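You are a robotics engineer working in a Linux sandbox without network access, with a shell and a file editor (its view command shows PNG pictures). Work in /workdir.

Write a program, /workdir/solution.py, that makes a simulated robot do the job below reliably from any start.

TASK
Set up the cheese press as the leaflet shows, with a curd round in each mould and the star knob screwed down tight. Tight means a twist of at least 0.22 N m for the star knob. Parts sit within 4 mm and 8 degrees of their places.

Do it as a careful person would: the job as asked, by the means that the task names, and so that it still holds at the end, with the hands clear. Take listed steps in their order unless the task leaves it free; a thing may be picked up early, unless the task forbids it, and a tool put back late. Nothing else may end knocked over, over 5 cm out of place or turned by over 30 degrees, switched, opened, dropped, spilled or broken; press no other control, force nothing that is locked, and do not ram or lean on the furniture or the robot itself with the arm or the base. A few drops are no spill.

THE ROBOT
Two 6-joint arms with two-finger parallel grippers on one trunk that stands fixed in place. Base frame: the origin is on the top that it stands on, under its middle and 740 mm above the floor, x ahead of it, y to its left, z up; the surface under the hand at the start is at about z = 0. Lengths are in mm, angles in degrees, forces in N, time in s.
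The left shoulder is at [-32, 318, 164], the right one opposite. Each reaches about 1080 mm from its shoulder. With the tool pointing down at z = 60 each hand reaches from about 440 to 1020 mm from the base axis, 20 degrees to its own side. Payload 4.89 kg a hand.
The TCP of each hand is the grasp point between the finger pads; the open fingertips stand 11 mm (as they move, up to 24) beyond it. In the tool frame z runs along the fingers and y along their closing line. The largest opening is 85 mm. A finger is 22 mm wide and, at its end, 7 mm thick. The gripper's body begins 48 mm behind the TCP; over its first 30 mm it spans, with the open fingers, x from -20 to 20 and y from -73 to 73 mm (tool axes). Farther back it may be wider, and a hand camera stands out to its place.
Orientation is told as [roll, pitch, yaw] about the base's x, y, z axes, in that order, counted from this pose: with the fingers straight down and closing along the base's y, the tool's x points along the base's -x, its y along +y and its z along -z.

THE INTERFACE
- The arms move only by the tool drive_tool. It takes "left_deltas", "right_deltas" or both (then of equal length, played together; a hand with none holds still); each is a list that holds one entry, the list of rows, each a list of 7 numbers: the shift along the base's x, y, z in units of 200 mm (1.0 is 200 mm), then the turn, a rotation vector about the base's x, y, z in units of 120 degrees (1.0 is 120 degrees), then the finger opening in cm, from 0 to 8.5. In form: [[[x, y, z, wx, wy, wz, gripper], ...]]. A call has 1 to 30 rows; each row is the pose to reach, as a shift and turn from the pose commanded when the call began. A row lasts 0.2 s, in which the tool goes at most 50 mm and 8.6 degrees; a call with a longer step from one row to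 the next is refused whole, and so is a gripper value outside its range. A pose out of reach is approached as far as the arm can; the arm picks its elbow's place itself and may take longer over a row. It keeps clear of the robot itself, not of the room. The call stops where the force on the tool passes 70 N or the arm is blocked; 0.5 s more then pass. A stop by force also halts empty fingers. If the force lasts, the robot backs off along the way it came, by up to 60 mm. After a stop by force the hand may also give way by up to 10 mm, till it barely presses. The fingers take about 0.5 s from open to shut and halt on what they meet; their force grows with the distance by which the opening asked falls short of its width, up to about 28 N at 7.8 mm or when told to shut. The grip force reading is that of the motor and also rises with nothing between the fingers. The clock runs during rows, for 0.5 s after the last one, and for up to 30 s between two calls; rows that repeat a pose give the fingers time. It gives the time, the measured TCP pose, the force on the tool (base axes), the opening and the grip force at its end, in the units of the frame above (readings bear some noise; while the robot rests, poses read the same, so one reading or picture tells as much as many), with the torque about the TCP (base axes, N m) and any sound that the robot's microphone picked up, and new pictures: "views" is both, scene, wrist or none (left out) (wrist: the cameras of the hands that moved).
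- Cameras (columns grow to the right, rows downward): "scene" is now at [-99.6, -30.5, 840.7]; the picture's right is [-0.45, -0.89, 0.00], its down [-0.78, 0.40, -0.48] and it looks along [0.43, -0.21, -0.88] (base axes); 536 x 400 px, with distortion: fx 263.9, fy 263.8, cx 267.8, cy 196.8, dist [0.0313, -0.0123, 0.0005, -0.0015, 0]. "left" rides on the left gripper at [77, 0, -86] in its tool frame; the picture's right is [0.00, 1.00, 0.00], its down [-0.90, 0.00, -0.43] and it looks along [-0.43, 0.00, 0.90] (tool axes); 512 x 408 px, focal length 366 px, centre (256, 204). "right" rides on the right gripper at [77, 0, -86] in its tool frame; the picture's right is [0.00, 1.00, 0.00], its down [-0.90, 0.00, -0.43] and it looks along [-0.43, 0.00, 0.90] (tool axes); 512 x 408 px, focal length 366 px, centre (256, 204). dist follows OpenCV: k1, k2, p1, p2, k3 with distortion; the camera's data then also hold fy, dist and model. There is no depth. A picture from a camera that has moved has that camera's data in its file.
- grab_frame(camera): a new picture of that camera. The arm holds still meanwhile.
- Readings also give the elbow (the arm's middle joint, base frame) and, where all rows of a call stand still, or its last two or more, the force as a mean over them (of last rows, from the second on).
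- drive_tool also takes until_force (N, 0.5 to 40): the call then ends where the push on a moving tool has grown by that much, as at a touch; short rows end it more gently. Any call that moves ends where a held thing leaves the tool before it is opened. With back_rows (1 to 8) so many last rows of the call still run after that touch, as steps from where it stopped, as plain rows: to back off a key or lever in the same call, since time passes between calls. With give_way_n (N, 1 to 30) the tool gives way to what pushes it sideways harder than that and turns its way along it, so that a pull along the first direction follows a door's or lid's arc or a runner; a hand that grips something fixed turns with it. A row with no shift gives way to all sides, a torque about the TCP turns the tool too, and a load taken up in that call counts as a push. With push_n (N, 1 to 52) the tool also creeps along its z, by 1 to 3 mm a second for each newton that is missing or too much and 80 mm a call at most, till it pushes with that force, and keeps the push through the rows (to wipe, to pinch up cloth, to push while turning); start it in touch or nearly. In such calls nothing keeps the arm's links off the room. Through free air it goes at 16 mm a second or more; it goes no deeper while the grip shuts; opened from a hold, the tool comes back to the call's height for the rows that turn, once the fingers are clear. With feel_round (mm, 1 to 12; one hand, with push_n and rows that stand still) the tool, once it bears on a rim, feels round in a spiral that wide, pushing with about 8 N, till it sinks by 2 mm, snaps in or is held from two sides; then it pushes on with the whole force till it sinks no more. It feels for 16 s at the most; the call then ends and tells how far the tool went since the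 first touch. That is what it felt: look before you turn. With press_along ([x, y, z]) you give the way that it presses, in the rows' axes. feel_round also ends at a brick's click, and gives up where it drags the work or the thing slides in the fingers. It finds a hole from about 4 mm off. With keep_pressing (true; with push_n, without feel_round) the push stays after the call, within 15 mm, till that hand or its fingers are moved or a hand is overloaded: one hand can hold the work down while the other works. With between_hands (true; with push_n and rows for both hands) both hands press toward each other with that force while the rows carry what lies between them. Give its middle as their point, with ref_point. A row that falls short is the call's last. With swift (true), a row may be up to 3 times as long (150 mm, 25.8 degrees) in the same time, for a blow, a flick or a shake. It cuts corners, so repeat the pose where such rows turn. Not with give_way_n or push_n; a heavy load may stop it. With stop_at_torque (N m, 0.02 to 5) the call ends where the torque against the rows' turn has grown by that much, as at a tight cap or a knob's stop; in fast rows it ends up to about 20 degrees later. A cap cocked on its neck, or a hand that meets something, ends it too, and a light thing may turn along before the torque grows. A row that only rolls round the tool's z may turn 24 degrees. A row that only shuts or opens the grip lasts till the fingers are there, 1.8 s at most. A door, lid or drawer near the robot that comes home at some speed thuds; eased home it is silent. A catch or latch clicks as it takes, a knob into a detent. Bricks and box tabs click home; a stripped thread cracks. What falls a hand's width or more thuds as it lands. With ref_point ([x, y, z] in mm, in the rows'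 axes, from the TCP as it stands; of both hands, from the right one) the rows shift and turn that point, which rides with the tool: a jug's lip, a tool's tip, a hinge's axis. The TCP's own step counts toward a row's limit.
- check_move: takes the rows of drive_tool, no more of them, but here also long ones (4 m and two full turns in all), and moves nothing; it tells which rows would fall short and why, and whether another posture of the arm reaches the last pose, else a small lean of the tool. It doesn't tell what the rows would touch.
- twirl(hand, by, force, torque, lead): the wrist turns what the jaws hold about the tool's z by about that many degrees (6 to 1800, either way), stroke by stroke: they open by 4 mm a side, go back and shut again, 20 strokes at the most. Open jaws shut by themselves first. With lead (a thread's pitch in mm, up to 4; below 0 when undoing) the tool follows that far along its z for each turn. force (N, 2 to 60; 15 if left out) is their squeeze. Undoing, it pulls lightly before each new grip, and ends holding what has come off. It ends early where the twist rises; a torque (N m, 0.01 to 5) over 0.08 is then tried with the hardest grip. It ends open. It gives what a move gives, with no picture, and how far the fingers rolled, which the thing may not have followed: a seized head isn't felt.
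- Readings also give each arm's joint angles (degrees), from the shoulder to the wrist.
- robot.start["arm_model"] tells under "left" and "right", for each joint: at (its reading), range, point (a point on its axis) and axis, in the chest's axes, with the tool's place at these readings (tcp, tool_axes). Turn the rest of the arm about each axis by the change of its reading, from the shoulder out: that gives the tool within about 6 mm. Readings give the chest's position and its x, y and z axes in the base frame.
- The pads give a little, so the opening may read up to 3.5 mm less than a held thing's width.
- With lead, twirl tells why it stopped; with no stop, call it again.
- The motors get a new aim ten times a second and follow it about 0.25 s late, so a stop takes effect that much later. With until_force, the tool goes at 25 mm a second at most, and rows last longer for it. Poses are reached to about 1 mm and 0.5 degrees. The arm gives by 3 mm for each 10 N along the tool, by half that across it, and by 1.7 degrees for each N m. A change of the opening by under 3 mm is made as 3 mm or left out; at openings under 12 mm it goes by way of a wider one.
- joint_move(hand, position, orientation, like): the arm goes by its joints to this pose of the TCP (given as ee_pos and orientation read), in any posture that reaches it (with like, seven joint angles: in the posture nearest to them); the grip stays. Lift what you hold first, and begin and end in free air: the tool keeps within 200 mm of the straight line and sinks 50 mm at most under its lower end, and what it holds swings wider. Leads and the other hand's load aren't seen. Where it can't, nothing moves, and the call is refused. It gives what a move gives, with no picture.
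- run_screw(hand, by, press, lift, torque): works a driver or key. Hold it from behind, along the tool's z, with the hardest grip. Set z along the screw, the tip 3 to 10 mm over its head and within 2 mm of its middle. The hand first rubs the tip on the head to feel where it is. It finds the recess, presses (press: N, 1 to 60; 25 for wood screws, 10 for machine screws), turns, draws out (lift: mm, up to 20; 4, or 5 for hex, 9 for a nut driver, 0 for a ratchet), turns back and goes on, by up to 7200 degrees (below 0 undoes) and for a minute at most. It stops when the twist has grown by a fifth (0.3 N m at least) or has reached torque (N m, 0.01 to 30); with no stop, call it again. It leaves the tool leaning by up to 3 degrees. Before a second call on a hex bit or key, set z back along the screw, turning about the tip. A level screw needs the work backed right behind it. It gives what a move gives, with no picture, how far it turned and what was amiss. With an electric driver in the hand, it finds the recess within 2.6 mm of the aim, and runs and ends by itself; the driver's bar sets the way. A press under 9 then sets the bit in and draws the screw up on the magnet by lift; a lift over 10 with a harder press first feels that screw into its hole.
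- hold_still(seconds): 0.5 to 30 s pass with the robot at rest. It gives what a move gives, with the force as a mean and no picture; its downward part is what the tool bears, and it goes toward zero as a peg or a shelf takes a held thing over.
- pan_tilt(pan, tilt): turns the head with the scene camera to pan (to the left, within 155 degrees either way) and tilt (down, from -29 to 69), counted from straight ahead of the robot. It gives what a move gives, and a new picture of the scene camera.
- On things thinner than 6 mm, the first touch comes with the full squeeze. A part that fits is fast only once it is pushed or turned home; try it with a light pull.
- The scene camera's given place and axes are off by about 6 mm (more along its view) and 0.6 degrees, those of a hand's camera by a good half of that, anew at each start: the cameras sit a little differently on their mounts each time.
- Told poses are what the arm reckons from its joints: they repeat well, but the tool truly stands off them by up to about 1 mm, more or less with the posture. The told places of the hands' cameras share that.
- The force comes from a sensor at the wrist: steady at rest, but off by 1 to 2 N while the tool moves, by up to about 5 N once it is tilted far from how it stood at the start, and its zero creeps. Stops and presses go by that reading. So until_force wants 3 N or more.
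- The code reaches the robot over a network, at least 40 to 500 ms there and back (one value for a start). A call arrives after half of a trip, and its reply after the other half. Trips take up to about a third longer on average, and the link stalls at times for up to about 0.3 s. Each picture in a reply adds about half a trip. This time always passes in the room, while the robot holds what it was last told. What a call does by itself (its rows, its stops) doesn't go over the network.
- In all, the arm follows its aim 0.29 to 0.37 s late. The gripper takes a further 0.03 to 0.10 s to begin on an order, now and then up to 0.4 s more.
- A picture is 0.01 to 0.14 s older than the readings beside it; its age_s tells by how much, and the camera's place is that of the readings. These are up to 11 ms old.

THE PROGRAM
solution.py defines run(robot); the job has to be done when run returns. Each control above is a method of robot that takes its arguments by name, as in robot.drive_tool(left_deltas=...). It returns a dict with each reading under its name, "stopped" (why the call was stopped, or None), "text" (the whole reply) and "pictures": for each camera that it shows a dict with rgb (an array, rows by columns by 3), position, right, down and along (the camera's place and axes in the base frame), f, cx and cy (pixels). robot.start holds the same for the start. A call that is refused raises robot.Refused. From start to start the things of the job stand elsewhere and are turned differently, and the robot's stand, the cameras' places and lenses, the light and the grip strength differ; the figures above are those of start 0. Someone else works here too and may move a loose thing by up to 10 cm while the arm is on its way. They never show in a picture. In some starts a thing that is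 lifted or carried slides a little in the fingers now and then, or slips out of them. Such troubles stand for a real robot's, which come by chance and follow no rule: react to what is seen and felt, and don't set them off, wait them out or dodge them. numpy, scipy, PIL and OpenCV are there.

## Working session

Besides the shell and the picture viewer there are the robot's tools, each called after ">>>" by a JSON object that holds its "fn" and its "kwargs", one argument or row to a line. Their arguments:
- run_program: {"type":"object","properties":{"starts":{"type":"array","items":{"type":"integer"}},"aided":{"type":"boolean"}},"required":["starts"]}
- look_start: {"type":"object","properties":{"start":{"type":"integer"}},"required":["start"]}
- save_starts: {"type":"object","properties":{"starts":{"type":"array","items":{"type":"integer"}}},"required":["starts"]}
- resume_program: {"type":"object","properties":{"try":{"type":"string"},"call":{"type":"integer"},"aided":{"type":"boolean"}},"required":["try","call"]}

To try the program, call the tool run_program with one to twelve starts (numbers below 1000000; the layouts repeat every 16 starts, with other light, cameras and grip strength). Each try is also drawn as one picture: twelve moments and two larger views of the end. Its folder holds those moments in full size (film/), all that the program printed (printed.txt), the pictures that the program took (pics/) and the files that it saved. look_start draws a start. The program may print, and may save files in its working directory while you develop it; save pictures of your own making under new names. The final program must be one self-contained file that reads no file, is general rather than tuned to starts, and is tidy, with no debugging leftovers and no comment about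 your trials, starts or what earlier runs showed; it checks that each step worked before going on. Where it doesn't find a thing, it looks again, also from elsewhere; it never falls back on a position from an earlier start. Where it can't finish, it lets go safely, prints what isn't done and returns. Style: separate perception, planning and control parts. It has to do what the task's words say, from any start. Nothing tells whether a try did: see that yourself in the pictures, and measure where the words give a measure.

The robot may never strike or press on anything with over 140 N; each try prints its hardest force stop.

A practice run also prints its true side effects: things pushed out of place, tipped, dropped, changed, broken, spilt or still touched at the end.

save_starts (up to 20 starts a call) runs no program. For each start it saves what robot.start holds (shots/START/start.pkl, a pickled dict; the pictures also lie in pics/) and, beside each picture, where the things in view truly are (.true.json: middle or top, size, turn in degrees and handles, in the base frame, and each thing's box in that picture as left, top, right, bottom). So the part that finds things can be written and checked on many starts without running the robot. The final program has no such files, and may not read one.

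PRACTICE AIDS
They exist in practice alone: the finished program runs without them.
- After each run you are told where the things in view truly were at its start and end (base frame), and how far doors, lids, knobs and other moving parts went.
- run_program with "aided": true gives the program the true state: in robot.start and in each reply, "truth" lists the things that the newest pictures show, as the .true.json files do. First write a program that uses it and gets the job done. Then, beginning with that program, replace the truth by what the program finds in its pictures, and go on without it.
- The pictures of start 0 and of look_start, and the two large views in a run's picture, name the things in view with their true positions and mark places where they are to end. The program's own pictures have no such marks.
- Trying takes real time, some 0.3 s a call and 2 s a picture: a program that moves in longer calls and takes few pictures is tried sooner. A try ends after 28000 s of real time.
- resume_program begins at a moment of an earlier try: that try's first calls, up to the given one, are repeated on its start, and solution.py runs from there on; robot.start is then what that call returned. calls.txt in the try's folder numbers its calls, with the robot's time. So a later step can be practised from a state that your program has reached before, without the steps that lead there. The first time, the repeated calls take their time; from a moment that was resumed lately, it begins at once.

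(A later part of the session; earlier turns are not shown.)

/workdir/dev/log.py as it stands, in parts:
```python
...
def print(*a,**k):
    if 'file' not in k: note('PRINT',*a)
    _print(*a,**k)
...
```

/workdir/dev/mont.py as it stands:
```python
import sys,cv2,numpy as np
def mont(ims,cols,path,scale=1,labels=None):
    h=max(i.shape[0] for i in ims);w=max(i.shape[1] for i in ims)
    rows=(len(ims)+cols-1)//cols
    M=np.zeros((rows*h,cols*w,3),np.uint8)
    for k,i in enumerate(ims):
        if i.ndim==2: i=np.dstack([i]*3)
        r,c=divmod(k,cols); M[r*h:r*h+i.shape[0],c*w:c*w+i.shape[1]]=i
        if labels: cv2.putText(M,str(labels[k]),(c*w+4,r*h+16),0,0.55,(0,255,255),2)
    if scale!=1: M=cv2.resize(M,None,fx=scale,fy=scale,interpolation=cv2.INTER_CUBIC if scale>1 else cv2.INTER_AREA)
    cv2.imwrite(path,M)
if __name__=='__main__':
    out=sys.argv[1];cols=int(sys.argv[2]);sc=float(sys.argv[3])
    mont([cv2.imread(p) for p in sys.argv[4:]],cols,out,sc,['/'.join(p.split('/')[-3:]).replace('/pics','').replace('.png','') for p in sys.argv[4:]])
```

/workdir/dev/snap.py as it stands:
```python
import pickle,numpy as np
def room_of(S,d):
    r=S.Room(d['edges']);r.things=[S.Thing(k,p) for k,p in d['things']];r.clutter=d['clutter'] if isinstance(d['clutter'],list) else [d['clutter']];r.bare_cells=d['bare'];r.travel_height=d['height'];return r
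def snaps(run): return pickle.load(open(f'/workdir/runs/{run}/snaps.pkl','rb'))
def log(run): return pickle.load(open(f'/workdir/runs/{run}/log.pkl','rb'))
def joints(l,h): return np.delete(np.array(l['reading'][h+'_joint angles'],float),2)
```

```bash
cd /workdir/dev; cat src/60_job.py src/50_scout.py; sed -n 73,92p ../runs/058_start113/notes.txt | cut -c1-250;  sed -n 104,146p ../runs/058_start113/notes.txt | cut -c1-200
```

```text
# =============================================================================
# THE JOB
# =============================================================================

ATTEMPTS, SEARCHES = 20, 4


class Job:
    """Sets up the press, step by step."""

    def __init__(self, robot):
        self.arms, self.press, self.vain_searches = Arms(robot), Press(), 0
        self.room = self.mover = self.planner = self.scout = self.handler = self.fitter = None

    def prepare(self):
        """Finds the table and everything on it, and where the hands' cameras sit."""
        overviews = [self.arms.view("scene")]
        for hand in HANDS:
            pose = self.arms.pose(hand)
            self.arms.line(hand, shift(z=max(0.0, 340 - pose[2, 3])) @ pose)
        overviews += [self.arms.look_round(pan, 55) for pan in (-60, 55)]
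        self.equip(Room(find_table(overviews)))
        self.scout.survey(overviews)
        if not self.room.all("base"):
            raise Trouble("the press base was not found")
        for hand in HANDS[::-1]:
            self.scout.calibrate(hand)
        self.press.base = self.room.all("base")[0]

    def equip(self, room):
        self.room, self.mover, self.planner = room, Mover(self.arms, room), Planner(room)
        self.scout, self.handler = Scout(self.arms, self.mover), Handler(self.arms, self.mover, self.planner)
        self.fitter = Fitter(self.handler, self.scout, self.press)

    def loose(self, kind):
        """The parts of a kind that lie on the table. What has gone missing is looked for first."""
        def known():
            return [thing for thing in self.room.all(kind) if thing not in self.press.parts.values()]

        if self.handler.last_loss or not known():
            place, hand = self.handler.last_loss or (self.press.base.middle, HANDS[0])
            self.handler.last_loss = None
            self.scout.find(place, hand)
        self.vain_searches = 0 if known() else self.vain_searches + 1
        if not known():
            self.press.in_doubt = True
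            raise Trouble(f"the {kind} was not found")
        return known()

    def plan(self, kind):
        """The best plan to take a part to the press, or else to a handier place. Failing both, takes a closer look."""
        parts, postures = self.loose(kind), {hand: self.arms.joints(hand) for hand in HANDS}
        for part in parts:
            steady(part, self.room.things)
        tasks = [(part, self.press.goal(kind, side)) for part in parts for side in self.press.sides(kind)]
        plans = []
        for way in (self.planner.direct, self.planner.staged, self.planner.pushed):
            if all(plan.merit < POOR_MERIT for plan in plans):
                plans += [plan for part, goal in tasks if (plan := way(part, goal, postures))]
        if plans:
            return max(plans, key=lambda plan: plan.merit)
        for part in parts:
            views = self.scout.close_views(part)
            if not views or not locate(part, views, self.room.things):
                self.handler.forget(HANDS[0], part)
        raise Trouble(f"no hand can take the {kind} as it was seen")

    def deliver(self, plan):
        """Takes a gripped part to its goal. Tells whether it then sits in the press."""
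        handler, hand, kind, side = self.handler, plan.hand, plan.thing.kind, plan.goal.side
        for _ in range(3):
            with reporting():
                handler.come_out(hand)
                handler.check_load(hand)
                if side is None:
                    handler.set_down(hand, [plan.goal, *self.planner.rests(self.mover.load[hand], [hand])])
                    return False
                self.fitter.insert(hand, side)
            if not self.mover.load[hand] or self.press.in_doubt:
                break
        if self.mover.load[hand] or side is None:
            return False
        handler.come_out(hand)
        place = self.arms.pose(hand)[:3, 3]
        seated = self.fitter.confirm(hand, kind, side)
        handler.last_loss = None if seated else (place, hand)
        return seated

    def step(self, kind):
        """Fits one part of a kind."""
        for _ in range(ATTEMPTS):
            with reporting():
                for hand in HANDS:
                    self.handler.free(hand)
                if self.press.in_doubt and self.fitter.recheck_press(kind):
                    return
                plan = self.plan(kind)
                note("plan", kind, plan.hand, *((plan.grasp.tilt, plan.goal.side) if plan.goal else ("push", plan.pick.push)), round(plan.pick.gap), round(plan.merit))
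                with self.planner.trying(plan.hand, plan.pick):
                    taken = self.handler.take(plan) if plan.goal else self.handler.push(plan)
                if taken and self.deliver(plan):
                    return
            if self.vain_searches == SEARCHES:
                break
        raise Trouble(f"the {kind} could not be fitted")

    def do(self):
        self.prepare()
        for kind in STEPS[len(self.press.parts):]:
            self.step(kind)

    def withdraw(self):
        """Sets down whatever is still held, and raises the hands clear of the work."""
        for hand in HANDS if self.handler else ():
            for _ in range(3):
                with reporting():
                    self.handler.free(hand)
                    self.mover.lift_clear(hand)
                    break


@contextmanager
def reporting():
    """Prints any trouble that comes up, and carries on."""
    try:
        yield
    except Trouble as trouble:
        print(f"Setback: {trouble}.")


def run(robot):
    job = Job(robot)
    try:
        job.do()
        print("The press is set up and its knob is tight.")
    except Exception as trouble:  # whatever went wrong, the hands have to let go safely
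        print(f"Stopped: {trouble}. Not done: {', '.join(STEPS[len(job.press.parts):])}.")
    job.withdraw()
# =============================================================================
# CONTROL: looking round
# =============================================================================

class Scout:
    """Looks the table over with the cameras and fills the room with what it finds."""

    def __init__(self, arms, mover):
        self.arms, self.mover, self.room = arms, mover, mover.room

    def view_from(self, hand, posture):
        """A list of the view from a posture; it is empty if the arm cannot get there."""
        try:
            self.mover.go(hand, posture)
        except Trouble as trouble:
            print(f"A viewpoint was left out: {trouble}.")
            return []
        return [self.arms.look(hand)]

    def tour(self, hand, survey, least_gain):
        """One hand's pictures from high up."""
        views = []
        self.mover.make_room(hand, busy_postures(hand))
        survey.prepare(hand, self.arms.joints(OTHER[hand]))
        while (posture := survey.next_posture(self.arms.joints(hand), least_gain)) is not None:
            for view in self.view_from(hand, posture):
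                survey.mark(view)
                views.append(view)
        return views

    def lacking(self):
        return [kind for kind, (count, _) in INVENTORY.items()
                if kind not in SUPPORTS and len(self.room.all(kind)) < count]

    def survey(self, overviews):
        """Looks, and looks again from elsewhere, until nothing is lacking. Then maps the rest of the table."""
        survey, views = Survey(self.room, self.arms.optics), {hand: [] for hand in HANDS}
        for view in overviews:
            survey.mark(view, worth=0.0)
        for least_gain in (7.0, 1.2, 0.4):
            for hand in HANDS:
                views[hand] += self.tour(hand, survey, least_gain)
            table = take_stock(self.room, views["left"] + views["right"], overviews)
            for hand in filter(views.get, HANDS):
                self.arms.optics[hand].mount = calibrate(views[hand], self.room.things)
            if not self.lacking():
                break
            survey.need = np.maximum(survey.need, 0.03)
        self.room.clutter, self.room.bare_cells = table.clutter(self.room.things), table.open_cells()
        if self.room.all("leaflet"):
            self.room.travel_height = LOW_TRAVEL

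    def views_from(self, hand, postures):
        """The views from some postures, taken in turn from the nearer end."""
        if len(postures):
            self.mover.make_room(hand, densely(np.vstack([self.arms.joints(hand), postures])))
        order = -1 if self.arms.joints(hand)[5] > 0 else 1
        return [view for posture in postures[::order] for view in self.view_from(hand, posture)]

    def calibrate(self, hand):
        """Finds exactly where a hand's camera sits, from views all round a large thing."""
        views = self.views_from(hand, calibration_postures(Space(self.room, hand), self.room.things))
        if len(views) > 2:
            self.arms.optics[hand].mount = calibrate(views, self.room.things)

    def close_views(self, thing):
        """Up to three views of a thing from near by, taken with the hand that gets round it best."""
        rounds = {hand: postures_round(Space(self.room, hand), thing) for hand in HANDS}
        hand = max(HANDS, key=lambda hand: len(rounds[hand]))
        return self.views_from(hand, thinned(rounds[hand], 3))

    def find(self, place, first_hand):
        """Looks for what is lacking, first near a place and then all over the table."""
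        survey, views = Survey(self.room, self.arms.optics), []
        distances = np.linalg.norm((survey.cells - place)[:, :2], axis=1)
        for radius in (150.0, 400.0, np.inf):
            survey.need = np.where(distances < radius, np.maximum(survey.need * bool(views), 0.3), 0.0)
            for hand in (first_hand, OTHER[first_hand]):
                more = self.tour(hand, survey, 1.5)
                views += more
                if more:
                    count = len(self.room.things)
                    take_stock(self.room, views)
                    for thing in self.room.things[count:]:
                        locate(thing, views, self.room.things, reach=20.0)
                    note("find", radius, hand, len(views), self.lacking())
                if not self.lacking():
                    return
        self.room.mistakes.clear()
156@388 held [0.55, 0.46, 0.55, 0.47] 30 0.55 [0.  0.2 0. ] [-0. -0.  0.] 43.3
157@391        play {} z 233.8 F [-0.5, -0.9, -0.6] T [0.14, -0.07, -0.01] w 42.6 0.1 stopped in row 8 (right hand): the held thing left the tool; the commanded pose is now the measured one 
157@391 PRINT Setback: the right arm was stopped: stopped in row 8 (right hand): the held thing left the tool; the commanded pose is now the measured one.
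158@391 held [0.11, 0.01, 0.1, 0.02] 80 0.11 [ 0.2 -0.2  0. ] [ 0.  0. -0.] 42.6
159@393        grip {} z 233.8 F [-0.4, -1.1, -0.4] T [0.15, -0.06, -0.01] w 57.4 0.0  
159@393 PRINT Setback: the curd has slipped out of the fingers.
160@393 placed 1 0.38 [ 4.9 -0.6  0.1] [0.1 0.1 0. ] [0.02]
160@393 rest right [-144.    -5.    40.    35.    90.    57.8] -37
168@417 placed 3 0.38 [ 2.2  0.3 -0.2] [ 0.5  0.6 -0. ] [0.02, 0.01, 0.05]
168@417 rest left [  0.   -5.   40.   35.   90.  119.7] -80
173@432 find 150.0 right 2 ['curd']
193@471 find 400.0 right 11 ['curd']
208@510 PRINT A viewpoint was left out: there is no free way for the right arm.
209@524       text: ['right hand out of reach, approached as far as the arm can: row 9 (row 9: the arm would meet the other arm; short by 12.0 mm and 2.0 degrees)']
248@631 find inf right 36 ['curd']
248@631 rest right [  0.  -5.  40.  35.  90. 120.] -90
253@652 find inf left 37 ['curd']
253@652 plan curd right 0 -1 9 53
255@663 locate curd [[0.74, 0.74], [0.7, 0.74], [0.7, 0.74], [0.7, 0.74], [0.7, 0.74], [0.7, 0.74], [0.7, 0.74]]
255@663 hover curd 3.2 [ 391.3 -615.3    3.2] 9.0
268@686        grip {} z 216.7 F [-0.4, -2.1, -0.4] T [0.3, -0.07, -0.02] w 57.8 0.1  
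268@686 PRINT Setback: the curd has slipped out of the fingers.
274@695 locate curd [[0.75, 0.75], [0.72, 0.76], [0.71, 0.75], [0.72, 0.76], [0.72, 0.76], [0.72, 0.76], [0.72, 0.76]]
274@695 find 150.0 right 3 ['curd']
274@695 rest right [ 0.  -5.  40.  35.  90.  -4.5] 51
294@742 find 400.0 right 12 ['curd']
294@742 rest right [ 0.  -5.  40.  35.  90.  35.5] -19
353@910 find inf right 38 ['curd']
357@922 find inf left 40 ['curd']
357@922 plan curd right 0 -1 13 60
357@922 rest left [  0.   -5.   40.   35.   90.  106.6] -83
361@947 locate curd [[0.74, 0.74], [0.7, 0.74], [0.7, 0.74], [0.7, 0.74], [0.7, 0.74], [0.7, 0.74], [0.69, 0.73]]
361@947 hover curd 1.4 [ 399.2 -488.    -0.2] 0.0
363@954        feel {'until_force': 5.0} z 57.5 F [-0.5, -1.3, -1.0] T [0.18, -0.1, 0.03] w 68.4 0.0  
364@954 down 0.75 [0.1 0.4 0.6]
365@955        grip {} z 57.4 F [-0.6, -1.5, -1.0] T [0.21, -0.1, 0.03] w 52.4 0.0  
366@957        grip {} z 57.4 F [-0.5, -1.2, -1.1] T [0.17, -0.08, 0.04] w 49.8 0.0  
367@959        grip {} z 57.1 F [-1.2, -0.7, -1.2] T [0.1, -0.16, 0.03] w 46.0 0.1 stopped in row 1 (right hand): the held thing left the tool; the commanded pose is now the measured one 
368@960        grip {} z 57.2 F [-1.2, -1.0, -0.1] T [0.13, -0.15, 0.02] w 43.7 2.2  
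369@961        grip {} z 57.2 F [-0.8, -0.9, -0.2] T [0.11, -0.13, 0.03] w 43.7 1.4  
371@963 held [0.7, 0.61, 0.7, 0.61] 6 0.7 [-0.2 -1.  -0. ] [0.  0.1 0. ] 43.7
373@966 held [0.74, 0.64, 0.74, 0.64] 6 0.74 [-0.2  0.2 -0.1] [0.  0.1 0. ] 43.7
373@966 guide mould 0.93 [ 1.5 -1.2 -0.2]
375@974        feel {'until_force': 5.0} z 152.9 F [-0.6, -1.0, -0.9] T [0.13, -0.09, 0.03] w 43.7 1.5  
376@974 held [0.74, 0.65, 0.74, 0.64] 6 0.74 [ 0.1  0.1 -0.1] [0.  0.1 0. ] 43.7
378@978        feel {'until_force': 4.5} z 133.5 F [-0.3, -1.2, -0.7] T [0.17, -0.04, 0.02] w 43.7 1.5  
378@978 lowered 43.5 0.2
379@979        feel {'until_force': 8.0} z 120.2 F [0.2, -1.1, -0.9] T [0.15, 0.01, 0.02] w 43.7 1.3  
379@979 lowered 30.5 -0.1
380@982        feel {'until_force': 4.5} z 110.4 F [-0.3, -1.7, -1.1] T [0.24, -0.04, 0.03] w 43.7 1.4  
380@982 lowered 20.5 0.1
381@983        grip {} z 110.4 F [-0.3, -1.9, -0.2] T [0.27, -0.04, 0.03] w 57.8 0.1  
383@986 placed 1 0.58 [-0.2 -1.1 -0.2] [-0.3 -0.  -0. ] [0.94]
383@986 STEP curd
383@986 rest right [   0.    -5.    40.    35.    90.  -101.2] 21
390@999 find 150.0 left 3 ['curd']
390@999 rest left [  0.   -5.   40.   35.   90.  110.4] -50
410@1052 find 400.0 left 12 ['curd']
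410@1052 rest left [  0.  -5.  40.  35.  90. 120.] -74
415@1069 find 400.0 right 14 ['curd']
457@1173 find inf left 32 ['curd']
473@1217 find inf right 39 ['curd']
473@1217 PRINT Setback: the curd was not found.
```

```bash
cd /workdir/dev; ls ../runs/058_start113/pics | sed -n 55,80p | tr '\n' ' '; cat v.py; python3 v.py 058_start113:158,160,164,166,168,173
```

```text
081_right.json 081_right.png 083_right.json 083_right.png 085_right.json 085_right.png 088_right.json 088_right.png 090_right.json 090_right.png 094_left.json 094_left.png 096_left.json 096_left.png 098_left.json 098_left.png 100_left.json 100_left.png 103_left.json 103_left.png 105_left.json 105_left.png 107_left.json 107_left.png 111_left.json 111_left.png import sys;sys.path.insert(0,'/workdir/dev')
import snap,cv2,numpy as np
from mont import mont
ims=[]
for a in sys.argv[1:]:
    run,ns=a.split(':');L={l['n']:l for l in snap.log(run)}
    for n in ns.split(','):
        p=list(L[int(n)]['picture'].values())[0];im=cv2.imdecode(p['rgb'],1)[...,::-1].copy()
        cv2.putText(im,f'{run} {n}',(5,15),0,0.5,(0,0,255),1);ims.append(im)
mont(ims,3,'/workdir/view/a.png',1.0)Traceback (most recent call last):
  File "/workdir/dev/v.py", line 8, in <module>
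    p=list(L[int(n)]['picture'].values())[0];im=cv2.imdecode(p['rgb'],1)[...,::-1].copy()
           ~^^^^^^^^
KeyError: 164
```

View /workdir/dev/view/a.png

```text
The path /workdir/dev/view/a.png does not exist. Please provide a valid path.
```

```bash
cd /workdir/dev; ls ../runs/058_start113/pics | grep png | sed -n 60,80p | tr '\n' ' '; python3 - <<'EOF'
import snap
L=snap.log('058_start113')
print([ (l['n']) for l in L if 150<l['n']<200 and l.get('picture')])
EOF
```

```text
189_right.png 191_right.png 194_left.png 197_left.png 200_left.png 203_right.png 206_right.png 208_right.png 210_right.png 212_right.png 214_right.png 216_right.png 220_right.png 222_right.png 224_right.png 227_right.png 229_right.png 232_right.png 234_right.png 236_right.png 238_right.png [156, 158, 160, 163, 165, 168, 171, 173, 175, 177, 179, 181, 183, 186, 188, 190, 193, 195, 197, 199]
```

```bash
cd /workdir/dev; python3 v.py 058_start113:158,160,163,165,168,171
```

```text
(no output)
```

View /workdir/view/a.png

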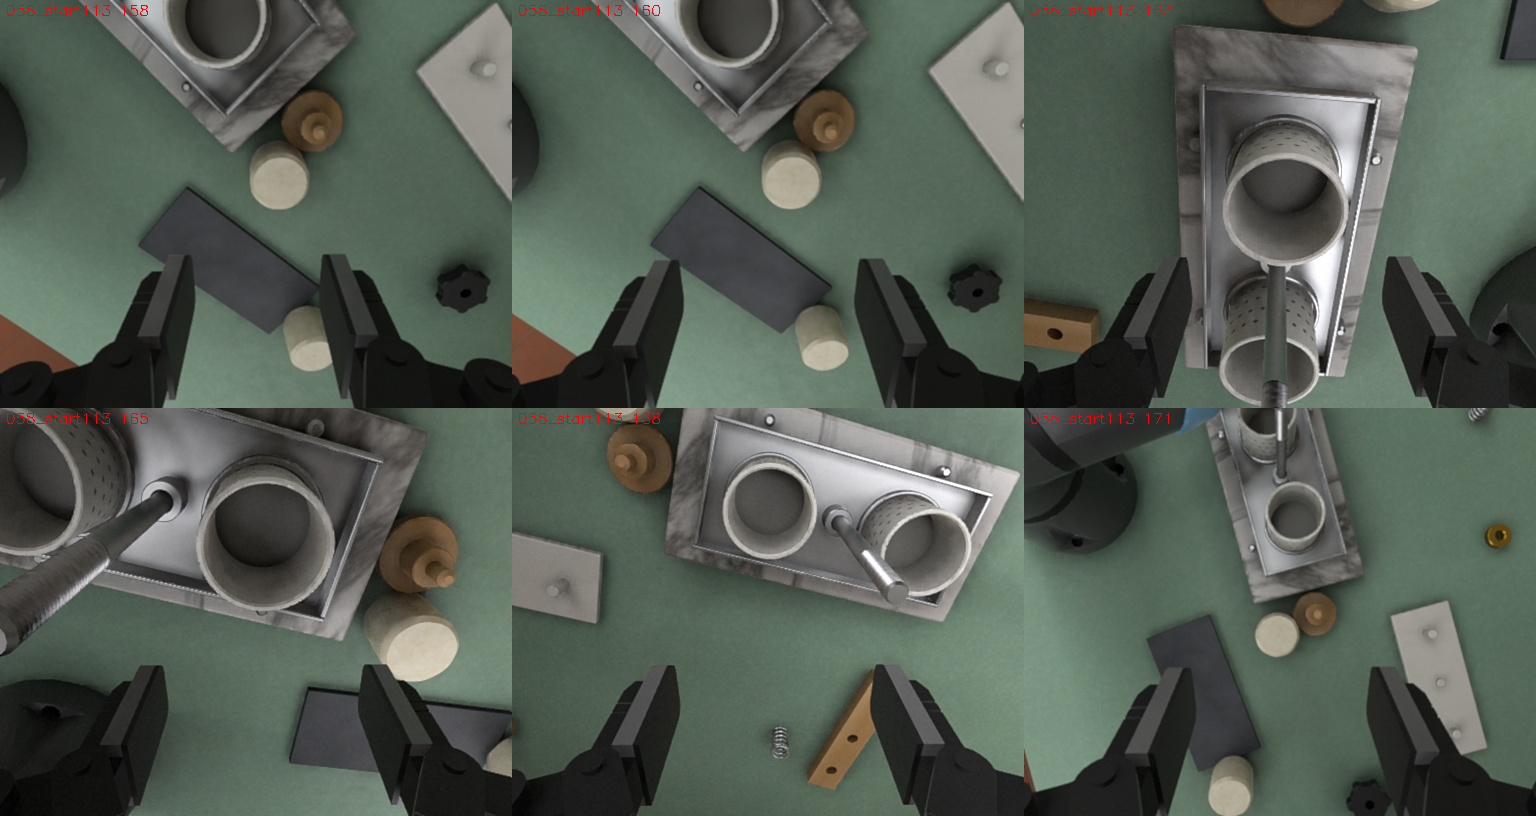

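```bash
cd /workdir/dev; cat src/16_stock.py | sed -n 1,290p
```

```text
# =============================================================================
# PERCEPTION: taking stock of the table and keeping track of things
# =============================================================================

INVENTORY = {  # how many there are and the least score to believe in one; large things come first
    "leaflet": (1, 0.3), "base": (1, 0.35), "pan": (1, 0.3), "board": (1, 0.3), "slate": (1, 0.28), "bar": (1, 0.35),
    "mould": (2, 0.35), "follower": (2, 0.25), "curd": (2, 0.25), "knob": (1, 0.19), "washer": (1, 0.25),
    "spring": (1, 0.12)}
MOUNT_SPREAD = np.array([4.0, 4.0, 4.0, 0.5, 0.5, 0.5])
COARSE_TO_FINE = (12, 9, 7, 5, 4, 3, 2, 2, 2)
GOOD_SPRING_SHARE, GOOD_SHARE, SURE_SHARE = 0.38, 0.45, 0.7
CLUTTER_HEIGHT = 120.0
# Where edges lie side by side, as on a rim, a fit may hold on to the wrong one. So it is also begun with these shifts.
ALL_ROUND = [shift(*2.8 * turn(z=bearing)[:3, 0]) for bearing in range(0, 360, 60)]


class TableMap:
    """A grid over the table that tells where the views show it bare and where they show something on it."""
    PITCH = 10.0

    def __init__(self, room, views):
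        steps = np.arange(-1300.0, 1301.0, self.PITCH)
        self.cells = at_height(np.dstack(np.meshgrid(steps, steps)), 0.0)
        self.on_table = room.within_edges(self.cells).min(axis=-1) > 10
        self.views, self.shown = views, [self.where(view.shows) for view in views]
        self.bare = np.any([ndimage.binary_erosion(shown & self.where(view.bare), np.ones((3, 3)))
                            for view, shown in zip(views, self.shown)], axis=0)
        self.busy = np.any(self.shown, axis=0) & ~self.bare

    def where(self, test, among=None):
        result = (self.on_table if among is None else among).copy()
        result[result] = test(self.cells[result])
        return result

    def busy_region(self, spacing):
        busy = self.cells[self.busy][:, :2]
        if not len(busy):
            return busy
        cells = lattice(*(np.arange(low, high, spacing) for low, high in zip(busy.min(axis=0), busy.max(axis=0))))
        return cells[np.isfinite(cKDTree(busy).query(cells, distance_upper_bound=0.8 * self.PITCH)[0])]

    def open_cells(self):
        """A coarse choice of the cells that lie well within bare stretches."""
        return self.cells[::3, ::3][ndimage.binary_erosion(self.bare, iterations=4)[::3, ::3]][:, :2]

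    def clutter(self, things):
        """Heaps of points round whatever stands there that is none of the things. Wide ones are taken to be tall."""
        strange = np.zeros_like(self.busy)
        for view, shown in zip(self.views, self.shown):
            left, eye = shown & self.busy, view.pose[:3, 3]
            for thing in things:
                left &= ~self.where(lambda cells: hidden(eye, cells, thing.pose, SHAPES[thing.kind], 12.0), left)
            strange |= left
        labels, count = ndimage.label(ndimage.binary_opening(strange, np.ones((4, 4))))
        heaps = []
        for label in range(1, count + 1):
            patch = self.cells[labels == label][:, :2]
            height = np.clip(1.3 * np.ptp(patch, axis=0).max(), CLUTTER_HEIGHT, LEAFLET_RIDGE[2])
            heaps.append(np.vstack([at_height(patch, z) for z in np.linspace(15, height, 7)]))
        return heaps


def may_prop(thing):
    """Whether a thing has level tops that another may come to rest on."""
    return thing.kind != "leaflet" and not is_lying(thing)


def resting_spread(thing, others):
    """How far a thing at rest may be from its pose. Across the edge of another thing it may lean."""
    tilt = tilt_of(thing.pose)
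    step = min(15.0, tilt / 2, abs(tilt - LYING_TILT.get(thing.kind, 0.0)) / 2)
    for other in others if thing.kind in STEPS else ():
        if other is not thing and may_prop(other):
            foot = SHAPES[other.kind][0]
            gaps = plan_distance(moved(inverse(other.pose), thing.points()), foot)
            if gaps.min() < (1 if other.kind in SUPPORTS else -1) and gaps.max() > 0:
                step = max(step, 6.0, min(other.pose[2, 3] + foot[6], 24.0))
    rise, lean = max(0.4, step / 3), max(0.05, step)
    if is_lying(thing):
        return np.array([rise, 4.0, 4.0, max(6.0, lean), lean, 0.01])
    return np.array([4.0, 4.0, rise, lean, lean, 4.0 * (thing.kind in SYMMETRY) + 0.01])


def in_line_with(thing, pose, eye):
    """A thing with the axes and height of another pose, where it seems to be at the same place from an eye."""
    middle, sight = Thing(thing.kind, pose).middle, eye - thing.middle
    return Thing(thing.kind, shift(*(thing.middle - middle + sight / sight[2] * (middle - thing.middle)[2])) @ pose)


def tumbled(thing, eye):
    """A round thing with its axis in all directions."""
    return [in_line_with(thing, grounded(thing.kind, turn(z=yaw) @ turn(y=tilt)), eye)
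            for tilt in range(30, 91 if thing.kind in REVERSIBLE else 181, 30)
            for yaw in np.linspace(0, 360, max(1, round(12 * np.sin(np.radians(tilt)))), endpoint=False)]


def propped_up(thing, others, eye):
    """A thing as it would lie on the low things under it or near by."""
    pose, points = standing(*thing.pose[:2, 3], 0.0, yaw_of(thing.pose)), SKINS[thing.kind]
    sole = points[points[:, 2] < 1.5] * (1, 1, 0)
    heights = np.zeros(len(sole))
    for other in others:
        for slab in SHAPES[other.kind] if may_prop(other) else ():
            top = other.pose[2, 3] + slab[6]
            if top < 60:
                under = plan_distance(moved(inverse(other.pose) @ pose, sole), slab) < 3
                heights[under] = np.maximum(heights[under], top)
    slope_x, slope_y, z = linprog(UP, -(sole + UP), -heights, bounds=(None, None)).x
    return in_line_with(thing, pose @ shift(z=z) @ turn(*np.degrees(np.arctan([slope_y, -slope_x]))), eye)


def steady(thing, things):
    """Sets a thing that is all but flat on what it stands on exactly onto that."""
    propped = propped_up(thing, [other for other in things if other is not thing], thing.middle + UP)
    if tilt_of(propped.pose) < 1 and np.abs(propped.points() - thing.points()).max() < 3.5:
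        thing.pose = propped.pose


def wire_image(view, place):
    """An image that is near one where thin bright lines lie side by side, as a spring's wires do at a place."""
    size = 2 * round(3 * view.lens.focal / np.linalg.norm(view.pose[:3, 3] - place)) + 1
    kernel = cv2.getStructuringElement(cv2.MORPH_ELLIPSE, (size, size))
    lines = cv2.morphologyEx(view.colours[..., 0] + view.colours[..., 2], cv2.MORPH_TOPHAT, kernel) ** 2
    return cv2.morphologyEx(lines / (lines + 0.25 ** 2), cv2.MORPH_CLOSE, kernel)


def wire_patch(spring, views, others, height):
    """Points round a spring at a height above the ground that the views show, and which of them show wires."""
    points = top_face(np.array(disc(45, 0, height)), 1.0) + on_ground(spring.middle[None, :2], others)
    seen = np.array([view.shows(points) for view in views])
    wires = [sample(wire_image(view, spring.middle), view.pixels(points)) for view in views]
    return points[seen.any(axis=0)], ((wires * seen).sum(axis=0) > 0.65 * seen.sum(axis=0))[seen.any(axis=0)]


def centre_on_wires(spring, views, others):
    """Moves a lying spring onto the patch of wires near it, as its many edges are no safe guide."""
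    rest = ATTITUDES["spring"][1].rest
    views = [view for view in views if unit(view.pose[:3, 3] - spring.middle)[2] > 0.55]
    if not views:
        return
    points, wires = wire_patch(spring, views, others, rest[2, 3])
    for _ in range(4):
        patch = points[wires & (np.linalg.norm(points - spring.middle, axis=1) < 20), :2]
        if len(patch) > 180:
            x, y = np.linalg.eigh(np.cov(patch.T))[1][:, 1]
            spring.pose = standing(*on_ground(patch.mean(axis=0)[None], others)[0], np.degrees(np.arctan2(y, x))) @ rest


def wire_share(spring, view, others):
    """How well a spring's outline and the patch of wires in a view cover each other."""
    points, wires = wire_patch(spring, [view], others, 0.0)
    covered = hidden(view.pose[:3, 3], points, spring.pose, SHAPES["spring"], -0.7)
    return (covered & wires).sum() / ((covered | wires).sum() + 1)


def settle(thing, views, others):
    """Fits a thing at rest to views, without letting it sink into the table. Gives the share of its edges found."""
    spread = resting_spread(thing, others)
    share = fit([thing], [spread], views, others, COARSE_TO_FINE)[0]
    if spread[2] > 1:
        thing.pose = shift(z=max(0.0, -thing.points()[:, 2].min())) @ thing.pose
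        share = fit([thing], [np.minimum(spread, (4, 4, 0.6, 2, 2, 4))], views, others, COARSE_TO_FINE[3:])[0]
    if thing.kind == "spring":
        if is_lying(thing):
            centre_on_wires(thing, views, others)
        share = (share + max(wire_share(thing, view, others) for view in views)) / 2
    return share


def calibrate(views, things):
    """Fits the things and one camera's place on its hand together. Gives that place."""
    sharp = [thing for thing in things if thing.kind not in ("leaflet", "spring") and not is_lying(thing)]
    if sharp:
        fit(sharp, [resting_spread(thing, things) for thing in sharp], views, things, COARSE_TO_FINE, MOUNT_SPREAD)
    return views[0].mount


def take_stock(room, views, overviews=()):
    """Adds to the room the things that it lacks and that the views show."""
    table = TableMap(room, views)
    for kind, (count, least) in INVENTORY.items():
        if len(room.all(kind)) < count:
            chosen = [*views, *(overviews if kind == "leaflet" else ())]
            found = search(kind, chosen, table.busy_region(spacing_for(kind)), room.things, count)
            found = [(score * room.trust(thing), thing) for score, thing in found]
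            for score, thing in sorted(found, key=lambda pair: -pair[0]):
                gaps = [np.linalg.norm(thing.middle - other.middle) for other in room.all(kind)]
                if score > least and len(gaps) < count and min(gaps, default=np.inf) > elbow_room(kind):
                    room.add(aligned(thing, chosen) if kind == "leaflet" else thing)
    return table


def square_round(thing, half):
    return lattice(*[np.arange(-half, half + 0.1, spacing_for(thing.kind))] * 2) + thing.middle[:2]


def locate(thing, views, things, reach=130.0):
    """Fits a thing to the views, at its last place or else at likely ones near it. Tells whether it was found."""
    others = [other for other in things if other is not thing]

    def fitted(guess, bonus=0.0):
        share = settle(guess, views, others)
        return share + bonus, share, guess

    def best():
        return max(results, key=lambda result: result[0])

    results, eye = [fitted(Thing(thing.kind, thing.pose))], np.mean([view.pose[:3, 3] for view in views], axis=0)
    if best()[1] < SURE_SHARE or is_lying(thing):
        found = search(thing.kind, views, square_round(thing, reach), others)[:4]
        results += [fitted(guess, score / 2) for score, guess in found if score > 0.8 * INVENTORY[thing.kind][1]]
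    merit, share, guess = best()
    if share < SURE_SHARE and thing.kind in LYING_TILT and thing.kind != "spring":
        tries = sorted(map(fitted, tumbled(guess, eye)), key=lambda result: -result[0])
        tries = [fitted(tried, merit - share - 0.08) for _, _, tried in tries[:4]]
        results += [result for result in tries if result[1] > SURE_SHARE - 0.1]
    for _ in range(2):
        merit, share, guess = best()
        if thing.kind in STEPS and not is_lying(guess):
            propped = propped_up(guess, others, eye)
            flat = max(tilt_of(propped.pose), tilt_of(guess.pose)) < 3
            if np.abs(propped.points() - guess.points()).max() > 2 and (flat or share < SURE_SHARE + 0.08):
                results.append(fitted(propped, merit - share + (0.05 if flat else -0.03)))
    merit, share, guess = best()
    if share < SURE_SHARE + 0.12 and thing.kind != "spring":
        results += [fitted(Thing(thing.kind, start @ guess.pose), merit - share - 0.04) for start in ALL_ROUND]
    _, share, guess = best()
    note("locate", thing.kind, [np.round(result[:2], 2).tolist() for result in results])
    if share < (GOOD_SPRING_SHARE if thing.kind == "spring" else GOOD_SHARE):
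        return False
    thing.pose = nearest_twin(guess, thing.pose)
    return True


def is_still_there(thing, view, things):
    """Whether a close view shows a thing at its pose."""
    probe, others = Thing(thing.kind, thing.pose), [other for other in things if other is not thing]
    share = fit([probe], [resting_spread(probe, others)], [view], others, (8, 6, 4, 3, 3, 3))[0]
    if thing.kind == "spring" and is_lying(thing):
        centre_on_wires(probe, [view], others)
    note("down", round(share, 2), (probe.middle - thing.middle))
    aside = np.cross(probe.middle - thing.middle, unit(view.pose[:3, 3] - thing.middle))
    return share > 0.35 and np.linalg.norm(aside) < 5


def colour_share(thing, view, others):
    """How much of a thing's top has the right colour in a view."""
    points = moved(thing.pose, np.vstack([top_face(slab, 2.0, 2.0) for slab in SHAPES[thing.kind]]) + 0.3 * UP)
    seen = view.shows(points)
    for other in [thing, *others]:
        seen &= ~hidden(view.pose[:3, 3], points, other.pose, SHAPES[other.kind])
    return colour_likeness(sample(view.colours, view.pixels(points[seen])), thing.kind).sum() / (seen.sum() + 10)


def fit_upright(kind, poses, spread, views, others, reaches):
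    """The best fit of a thing, as a share of edges and the thing, from some poses and from all round them."""
    things = [Thing(kind, start @ pose) for start in [np.eye(4), *ALL_ROUND] for pose in poses]
    shares = np.array([fit([thing], [spread], views, others, reaches)[0] for thing in things])
    best = np.argmax(shares + 0.05 * (np.arange(len(things)) < len(poses)))
    return shares[best], things[best]


def seated_part(kind, seat, views, things):
    """The part that the views show on a seat, or None. Within a mould, edges are unsure and the colour decides."""
    poses = [seat @ turn(z=yaw) for yaw in (range(0, 60, 10) if kind == "knob" else (0,))]
    share, part = fit_upright(kind, poses, upright_spread(kind, 2.0, 0.7, 0.5), views, things, COARSE_TO_FINE[2:])
    note("placed", len(views), round(share, 2), (part.pose - seat)[:3, 3], turn_between(seat, part.pose), [round(float(colour_share(part, view, things)), 2) for view in views])
    if kind in ("curd", "follower"):
        present = share > 0.35 and max(colour_share(part, view, things) for view in views) > 0.5
    else:
        present = share > 0.6
    if not present or np.linalg.norm((part.pose - seat)[:3, 3]) > 6:
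        return None
    return Thing(kind, standing(*part.pose[:2, 3], seat[2, 3], yaw_of(part.pose)))


def nearest_twin(thing, pose):
    """Of the poses in which a thing looks the same, the one nearest to a given pose. If it lies, its y is level."""
    own = thing.pose
    if thing.kind in REVERSIBLE and own[:3, 2] @ (UP + 0.2 * pose[:3, 2]) < 0:
        own = own @ end_for_end(thing.kind)
    if is_lying(Thing(thing.kind, own)):
        return own @ turn(z=np.degrees(np.arctan2(-own[2, 1], -own[2, 0])))
    yaw = yaw_of(inverse(own) @ pose)
    return own @ turn(z=yaw - (wrapped(yaw, SYMMETRY[thing.kind]) if thing.kind in SYMMETRY else 0))


def upright_spread(kind, aside, along, lean):
    """How far a thing may be off: across its axis, along it, and in its lean and its turn."""
    return np.array([aside, aside, along, lean, lean, 2.0 * (kind in SYMMETRY) + 0.01])
```

```bash
cd /workdir/dev; cat src/14_search.py; cat snap.py; cat t45.py | head -40
```

```text
# =============================================================================
# PERCEPTION: searching pictures for the things
# =============================================================================

WOOD, PALE = ((0.41, -0.2, -0.1), (0.17, 0.2, 0.8)), ((0.2, 0.11, 0.25), (0.11, 0.11, 0.8))
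COLOURS = {  # the usual log colour, counted from the table's, and how far it may be off
    "leaflet": PALE, "base": PALE, "board": PALE, "mould": ((0.18, 0.09, 0.1), (0.11, 0.11, 0.9)),
    "pan": ((0.18, 0.14, 0.0), (0.11, 0.12, 1.5)), "spring": ((0.15, 0.12, -0.2), (0.12, 0.12, 1.5)),
    "slate": ((0.16, 0.18, -0.7), (0.11, 0.13, 0.55)), "knob": ((0.18, 0.15, -0.9), (0.11, 0.13, 0.55)),
    "curd": ((0.22, 0.02, 0.45), (0.11, 0.1, 0.55)), "washer": ((0.4, -0.7, 0.0), (0.25, 0.45, 1.5)),
    "bar": WOOD, "follower": WOOD}
SEARCH_STEPS = {"leaflet": (12.0, 3.0), "base": (6.0, 3.0), "pan": (5.0, 4.0), "board": (5.0, 4.0),
                "slate": (5.0, 4.0), "bar": (4.0, 4.0), "knob": (2.5, 15.0), "spring": (2.5, 15.0),
                "washer": (2.5, 360.0), **dict.fromkeys(("mould", "curd", "follower"), (3.0, 360.0))}
SYMMETRY = {"leaflet": 360.0, "knob": 60.0, **dict.fromkeys(("base", "pan", "board", "slate", "bar"), 180.0)}
SUPPORTS = ("slate", "board")


def spacing_for(kind):
    return SEARCH_STEPS[kind][0]


def colour_likeness(colours, kind):
    off = (colours - np.float32(COLOURS[kind][0])) / np.float32(COLOURS[kind][1])
    return 1 / (1 + dot(off, off) ** 3)


def thinned(points, count):
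    return points[np.linspace(0, len(points) - 1, min(count, len(points))).astype(int)]


def sketch(kind, rest):
    """Edge points and tangents that show from most places above a thing at rest, and points within its body."""
    eye, body = 1e4 * rest[2, :3], SKINS[kind] * (0.85, 0.85, 1)
    if kind == "leaflet":
        corners = np.array([LEAFLET_FOOT, LEAFLET_RIDGE, LEAFLET_RIDGE * (-1, 1, 1), LEAFLET_FOOT * (-1, 1, 1)])
        sides = np.roll(corners, -1, axis=0) - corners
        points = np.vstack([corners + share * sides for share in np.linspace(0.04, 0.96, 14)])
        middle = corners.mean(axis=0)
        body = np.vstack([middle + share * (points[::3] - middle) for share in (0.4, 0.92)])
        return points, np.tile(unit(sides), (14, 1)), body
    if kind == "spring":
        rings = [fixed_edges(np.array([disc(radius, z, 29)]), 6.0) for radius, z in ((9.9, 2), (7.2, 20), (9.9, 11))]
        points, tangents = map(np.vstack, zip(*rings))
        body = SKINS[kind] * (0.7, 0.7, 1)
    else:
        sides = [silhouettes(SHAPES[kind], eye, EDGE_SPACING[kind])] if rest[2, 2] < 0.9 else []
        points, tangents = map(np.vstack, zip(EDGES[kind], *sides))
        shown = (moved(rest, points)[:, 2] > 2) & ~hidden(eye, points + 0.2 * unit(eye), np.eye(4), SHAPES[kind], -0.3)
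        points, tangents = thinned(points[shown], 60), thinned(tangents[shown], 60)
    return moved(rest, points), tangents @ rest[:3, :3].T, moved(rest, thinned(body[body[:, 2] < 60], 29))


def attitudes(kind):
    """The ways in which a kind may rest, with their sketches, the turns to try and how readily each is believed."""
    ways = [(np.eye(4), SYMMETRY.get(kind, 1.0), SEARCH_STEPS[kind][1], 1.0)]
    if kind in LYING_TILT:
        ways.append((grounded(kind, turn(y=LYING_TILT[kind])), 180.0 if kind in REVERSIBLE else 360.0, 15.0,
                     1.0 if kind == "spring" else 0.8))
    front = unit(np.cross((1, 0, 0), LEAFLET_RIDGE - LEAFLET_FOOT)) if kind == "leaflet" else UP
    return [SimpleNamespace(rest=rest, sketch=sketch(kind, rest), front=front, credit=credit,
                            turns=[turn(z=yaw) for yaw in np.arange(0.0, period, step)])
            for rest, period, step, credit in ways]


ATTITUDES = {kind: attitudes(kind) for kind in SHAPES}


def clear_sight(view, known):
    """An image that is one where neither the robot nor a known thing is in the way of the table.

    The leaflet is given a wide berth towards its top, so that nothing printed there is taken for a part.
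    """
    (ground, clear), eye = view.ground, view.pose[:3, 3]
    clear = clear.copy()
    for thing in known:
        if thing.kind not in SUPPORTS:
            slabs = SHAPES[thing.kind]
            near = clear & behind_capsules(eye, ground, [np.array([part]) for part in thing.capsule()])
            berth = 3 + 0.1 * slabs[:, 6] * (thing.kind == "leaflet")
            clear[near] = ~hidden(eye, ground[near], thing.pose, slabs, berth)
    return cv2.resize(clear.astype(np.float32), tuple(view.lens.size))


def evidence(view, kind, spacing, known):
    """An image of the edges' doubled directions, the likeness to a kind's colour, and the clear sight."""
    scale = float(view.lens.focal / view.pose[2, 3])

    def blurred(image, millimetres):
        return cv2.GaussianBlur(image, (0, 0), millimetres * scale)

    rgb = blurred(view.rgb, 0.45 * spacing)
    across, down = (cv2.Sobel(rgb, -1, *order, scale=0.45 * spacing * scale / 8) for order in ((1, 0), (0, 1)))
    wide, high, slant = dot(across, across), dot(down, down), dot(across, down)
    strength = wide + high + (0.04 * (rgb[..., 1] + 25)) ** 2
    likeness, clear = colour_likeness(view.colours, kind), clear_sight(view, known)
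    if kind == "spring":  # a small patch where slopes of brightness cancel each other, as they do across wires
        slopes = np.dstack(np.gradient(blurred(view.colours[..., 2], 0.3))) * scale * clear[..., None]
        mean = blurred(slopes, 3.5)
        wiry = blurred(np.sqrt(dot(slopes, slopes)), 3.5) - np.sqrt(dot(mean, mean))
        wiry = cv2.morphologyEx(wiry ** 2 / (wiry ** 2 + 0.04 ** 2), cv2.MORPH_OPEN,
                                cv2.getStructuringElement(cv2.MORPH_ELLIPSE, (2 * round(7 * scale) + 1,) * 2))
        likeness = (2 * wiry - 3 * blurred(wiry, 25.0)).clip(0) * (0.5 + 0.5 * blurred(likeness, 3.0))
    return cv2.merge([clear * (wide - high) / strength, clear * 2 * slant / strength, clear * likeness, clear])


def edge_support(view, image, spots, turned, points, tangents):
    """Per spot, how well turned edges lie along those in an image of evidence, and how much of them is in sight."""
    pixels, normals = image_normals(view, spots + moved(turned, points)[:, None], moved(turned, tangents)[:, None])
    values, (across, down) = sample(image, pixels), np.moveaxis(normals, -1, 0)
    agreement = values[..., 0] * (across ** 2 - down ** 2) + 2 * values[..., 1] * across * down
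    return agreement.mean(axis=0), values[..., 3].mean(axis=0)


def ratings(view, image, spots, attitude):
    """Per spot and turn, how well a thing in some attitude fits an image of evidence, and how much of it shows."""
    points, tangents, body = attitude.sketch
    scores, sights = np.zeros((2, len(spots), len(attitude.turns)), np.float32)

    def averaged(rows, offsets):
        return sample(image, view.pixels(spots[rows] + offsets[:, None])).mean(axis=0).T[2:]

    sizes = np.ptp(body[:, :2], axis=0)
    colour, sight = averaged(slice(None), thinned(body, 9) * (*np.full(2, 0.8 * sizes.min() / sizes.max()), 1))
    sights[:], hopeful = sight[:, None], np.flatnonzero((sight > 0.4) & (colour > 0.45 * sight))
    for index, turned in enumerate(attitude.turns):
        colour, sight = averaged(hopeful, moved(turned, body))
        rows, colour = hopeful[colour > 0.5 * sight], (colour / (sight + 0.03))[colour > 0.5 * sight]
        agreement, sights[rows, index] = edge_support(view, image, spots[rows], turned, points, tangents)
        scores[rows, index] = attitude.credit * colour * agreement / (sights[rows, index] + 0.1)
        sights[:, index] *= (view.pose[:3, 3] - spots - moved(turned, body[0])) @ moved(turned, attitude.front) > 90
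    return scores, sights


def aligned(thing, views):
    """A large upright thing, moved a little to where the views show the most of its outline."""
    points, tangents, _ = ATTITUDES[thing.kind][0].sketch
    spots = at_height(lattice(*[np.arange(-40.0, 41.0, 4.0)] * 2), 0.0) + thing.pose[:3, 3]
    turns = [turn(z=yaw_of(thing.pose) + yaw) for yaw in np.arange(-6.0, 6.1, 1.5)]
    support = np.zeros((len(turns), len(spots)))
    for view in views:
        image = evidence(view, thing.kind, 10.0, [])
        support += [edge_support(view, image, spots, turned, points, tangents)[0] for turned in turns]
    turned, spot = np.unravel_index(support.argmax(), support.shape)
    return Thing(thing.kind, shift(*spots[spot]) @ turns[turned])


def on_ground(cells, known):
    """Cells as points on the table, or on the slate or the board where they lie over one."""
    spots = at_height(cells, 0.0)
    for thing in known:
        if thing.kind in SUPPORTS:
            slab = SHAPES[thing.kind][0]
            spots[plan_distance(moved(inverse(thing.pose), spots), slab) < 0, 2] = slab[6]
    return spots


def resting_spots(cells, kind, known):
    """The cells, raised onto what they lie over, where the known things leave room for a thing's middle."""
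    spots, free = on_ground(cells, known), np.ones(len(cells), bool)
    for thing in known:
        slabs = SHAPES[thing.kind][int(thing.kind in SUPPORTS and kind not in SUPPORTS):]
        if len(slabs):
            level = thing.middle[2] if is_lying(thing) else thing.pose[2, 3] + slabs[0, 5] + 1
            gaps = slab_distance(moved(inverse(thing.pose), at_height(cells, level)), slabs)
            free &= gaps > 0.6 * SKINS[kind][:, 1].max()
    return spots[free]


def peaks(scores, sights, spots, spacing, apart, count):
    """The most promising spots and turns, some way apart, each with the score on which the views agree."""
    best, total, weight = np.zeros((3, *scores.shape[1:]), np.float32)
    for score, sight in zip(scores, sights):
        best, total, weight = np.maximum(best, score * np.sqrt(sight)), total + score * sight ** 2, weight + sight ** 2
    promise, found = best + 2 * total / (weight + 0.1), []
    while promise.size and promise.max() > 0.05 and len(found) < count:
        spot, turned = np.unravel_index(promise.argmax(), promise.shape)
        distances, weights = np.linalg.norm(spots - spots[spot], axis=1), sights[:, spot, turned].astype(float) ** 2
        near = scores[:, distances < 8 + spacing].take(turned + np.arange(-1, 2), axis=2, mode="wrap")
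        found.append((weights @ near.max(axis=(1, 2)) / (weights.sum() + 0.1), spot, turned))
        promise[distances < apart] = 0
    return found


def search(kind, views, cells, known, count=1):
    """The likeliest places of a kind of thing among some cells, best first, as pairs of a score and a thing."""
    spacing, spots, found = spacing_for(kind), resting_spots(cells, kind, known), []
    tables = [np.zeros((2, len(views), len(spots), len(attitude.turns)), np.float16) for attitude in ATTITUDES[kind]]
    for index, view in enumerate(views):
        framed = np.flatnonzero((np.abs(view.pixels(spots) - view.lens.centre) < view.lens.centre + 20).all(axis=1))
        if len(framed):
            image = evidence(view, kind, spacing, known)
            for table, attitude in zip(tables, ATTITUDES[kind]):
                table[:, index, framed] = ratings(view, image, spots[framed], attitude)
    for table, attitude in zip(tables, ATTITUDES[kind]):
        for score, spot, turned in peaks(*table, spots, spacing, elbow_room(kind), count + 6):
            found.append((score, Thing(kind, shift(*spots[spot]) @ attitude.turns[turned] @ attitude.rest)))
    return sorted(found, key=lambda pair: -pair[0])


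def elbow_room(kind):
    """The least distance between the middles of two things of a kind."""
    return min(40.0, 1.5 * SKINS[kind][:, 1].max())
import pickle,numpy as np
def room_of(S,d):
    r=S.Room(d['edges']);r.things=[S.Thing(k,p) for k,p in d['things']];r.clutter=d['clutter'] if isinstance(d['clutter'],list) else [d['clutter']];r.bare_cells=d['bare'];r.travel_height=d['height'];return r
def snaps(run): return pickle.load(open(f'/workdir/runs/{run}/snaps.pkl','rb'))
def log(run): return pickle.load(open(f'/workdir/runs/{run}/log.pkl','rb'))
def joints(l,h): return np.delete(np.array(l['reading'][h+'_joint angles'],float),2)
import sys,snap,numpy as np,sol as S
from sol import *
np.set_printoptions(precision=0,suppress=True,linewidth=200)
def state(run,n):
    l={l['n']:l for l in snap.log(run)}[n];sn=snap.snaps(run);d=sn[max(k for k in sn if k<=n)]
    room=snap.room_of(S,d);old=list(room.things);room.things=[Thing(k,p) for k,p in l['things']]
    press=Press();press.base=room.all('base')[0]
    for key,i in d['parts'].items(): press.parts[key]=min(room.all(key[0]),key=lambda t:np.linalg.norm(t.middle-old[i].middle))
    return room,press,{h:snap.joints(l,h) for h in HANDS}
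if __name__=='__main__':
    room,press,post=state(sys.argv[1],int(sys.argv[2]));kind=sys.argv[3]
    t=[t for t in room.all(kind) if t not in press.parts.values()][0];print(t.middle,t.pose[:3,2]*100)
    for hand in HANDS:
        sp=Space(room,hand,[t])
        for g in grasps(kind,is_tipped(t)):
            load=Thing(kind,inverse(g.pose))
            for i,pose in enumerate(t.pose@twins(t)):
                end=pose@g.pose
                if not (abs(end[2,1])<0.1 and end[2,2]<-0.65): continue
                for out,cost in exits(end,load):
                    tools=np.array([shift(*(s*out))@end for s in WAY_SHARES]);j=joint_angles(hand,tools)
                    if not within_limits(j).all(): continue
                    arm=arm_capsules(hand,j)
                    m1=sp.margins(arm,slice(1,7),own_gap=16.0).min();m2=sp.travel_margins(j[-1],8,load)[0]
                    print(hand,g.tilt,i,out,'J',j[0],'way',round(m1),'body',round(body_gaps(hand,arm).min()),'mast',round(capsule_gaps(some(arm,slice(2,None)),MAST_CAPSULES).min()),'wall',round(room.wall_margins(arm).min()),'top',round(m2),'hand',round(sp.hand_gap(tools,hand_slabs(48,68)),1))
    pl=Planner(room);print([(p.hand,p.grasp.tilt,round(p.merit)) for p in pl.picks(t,post)])
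```

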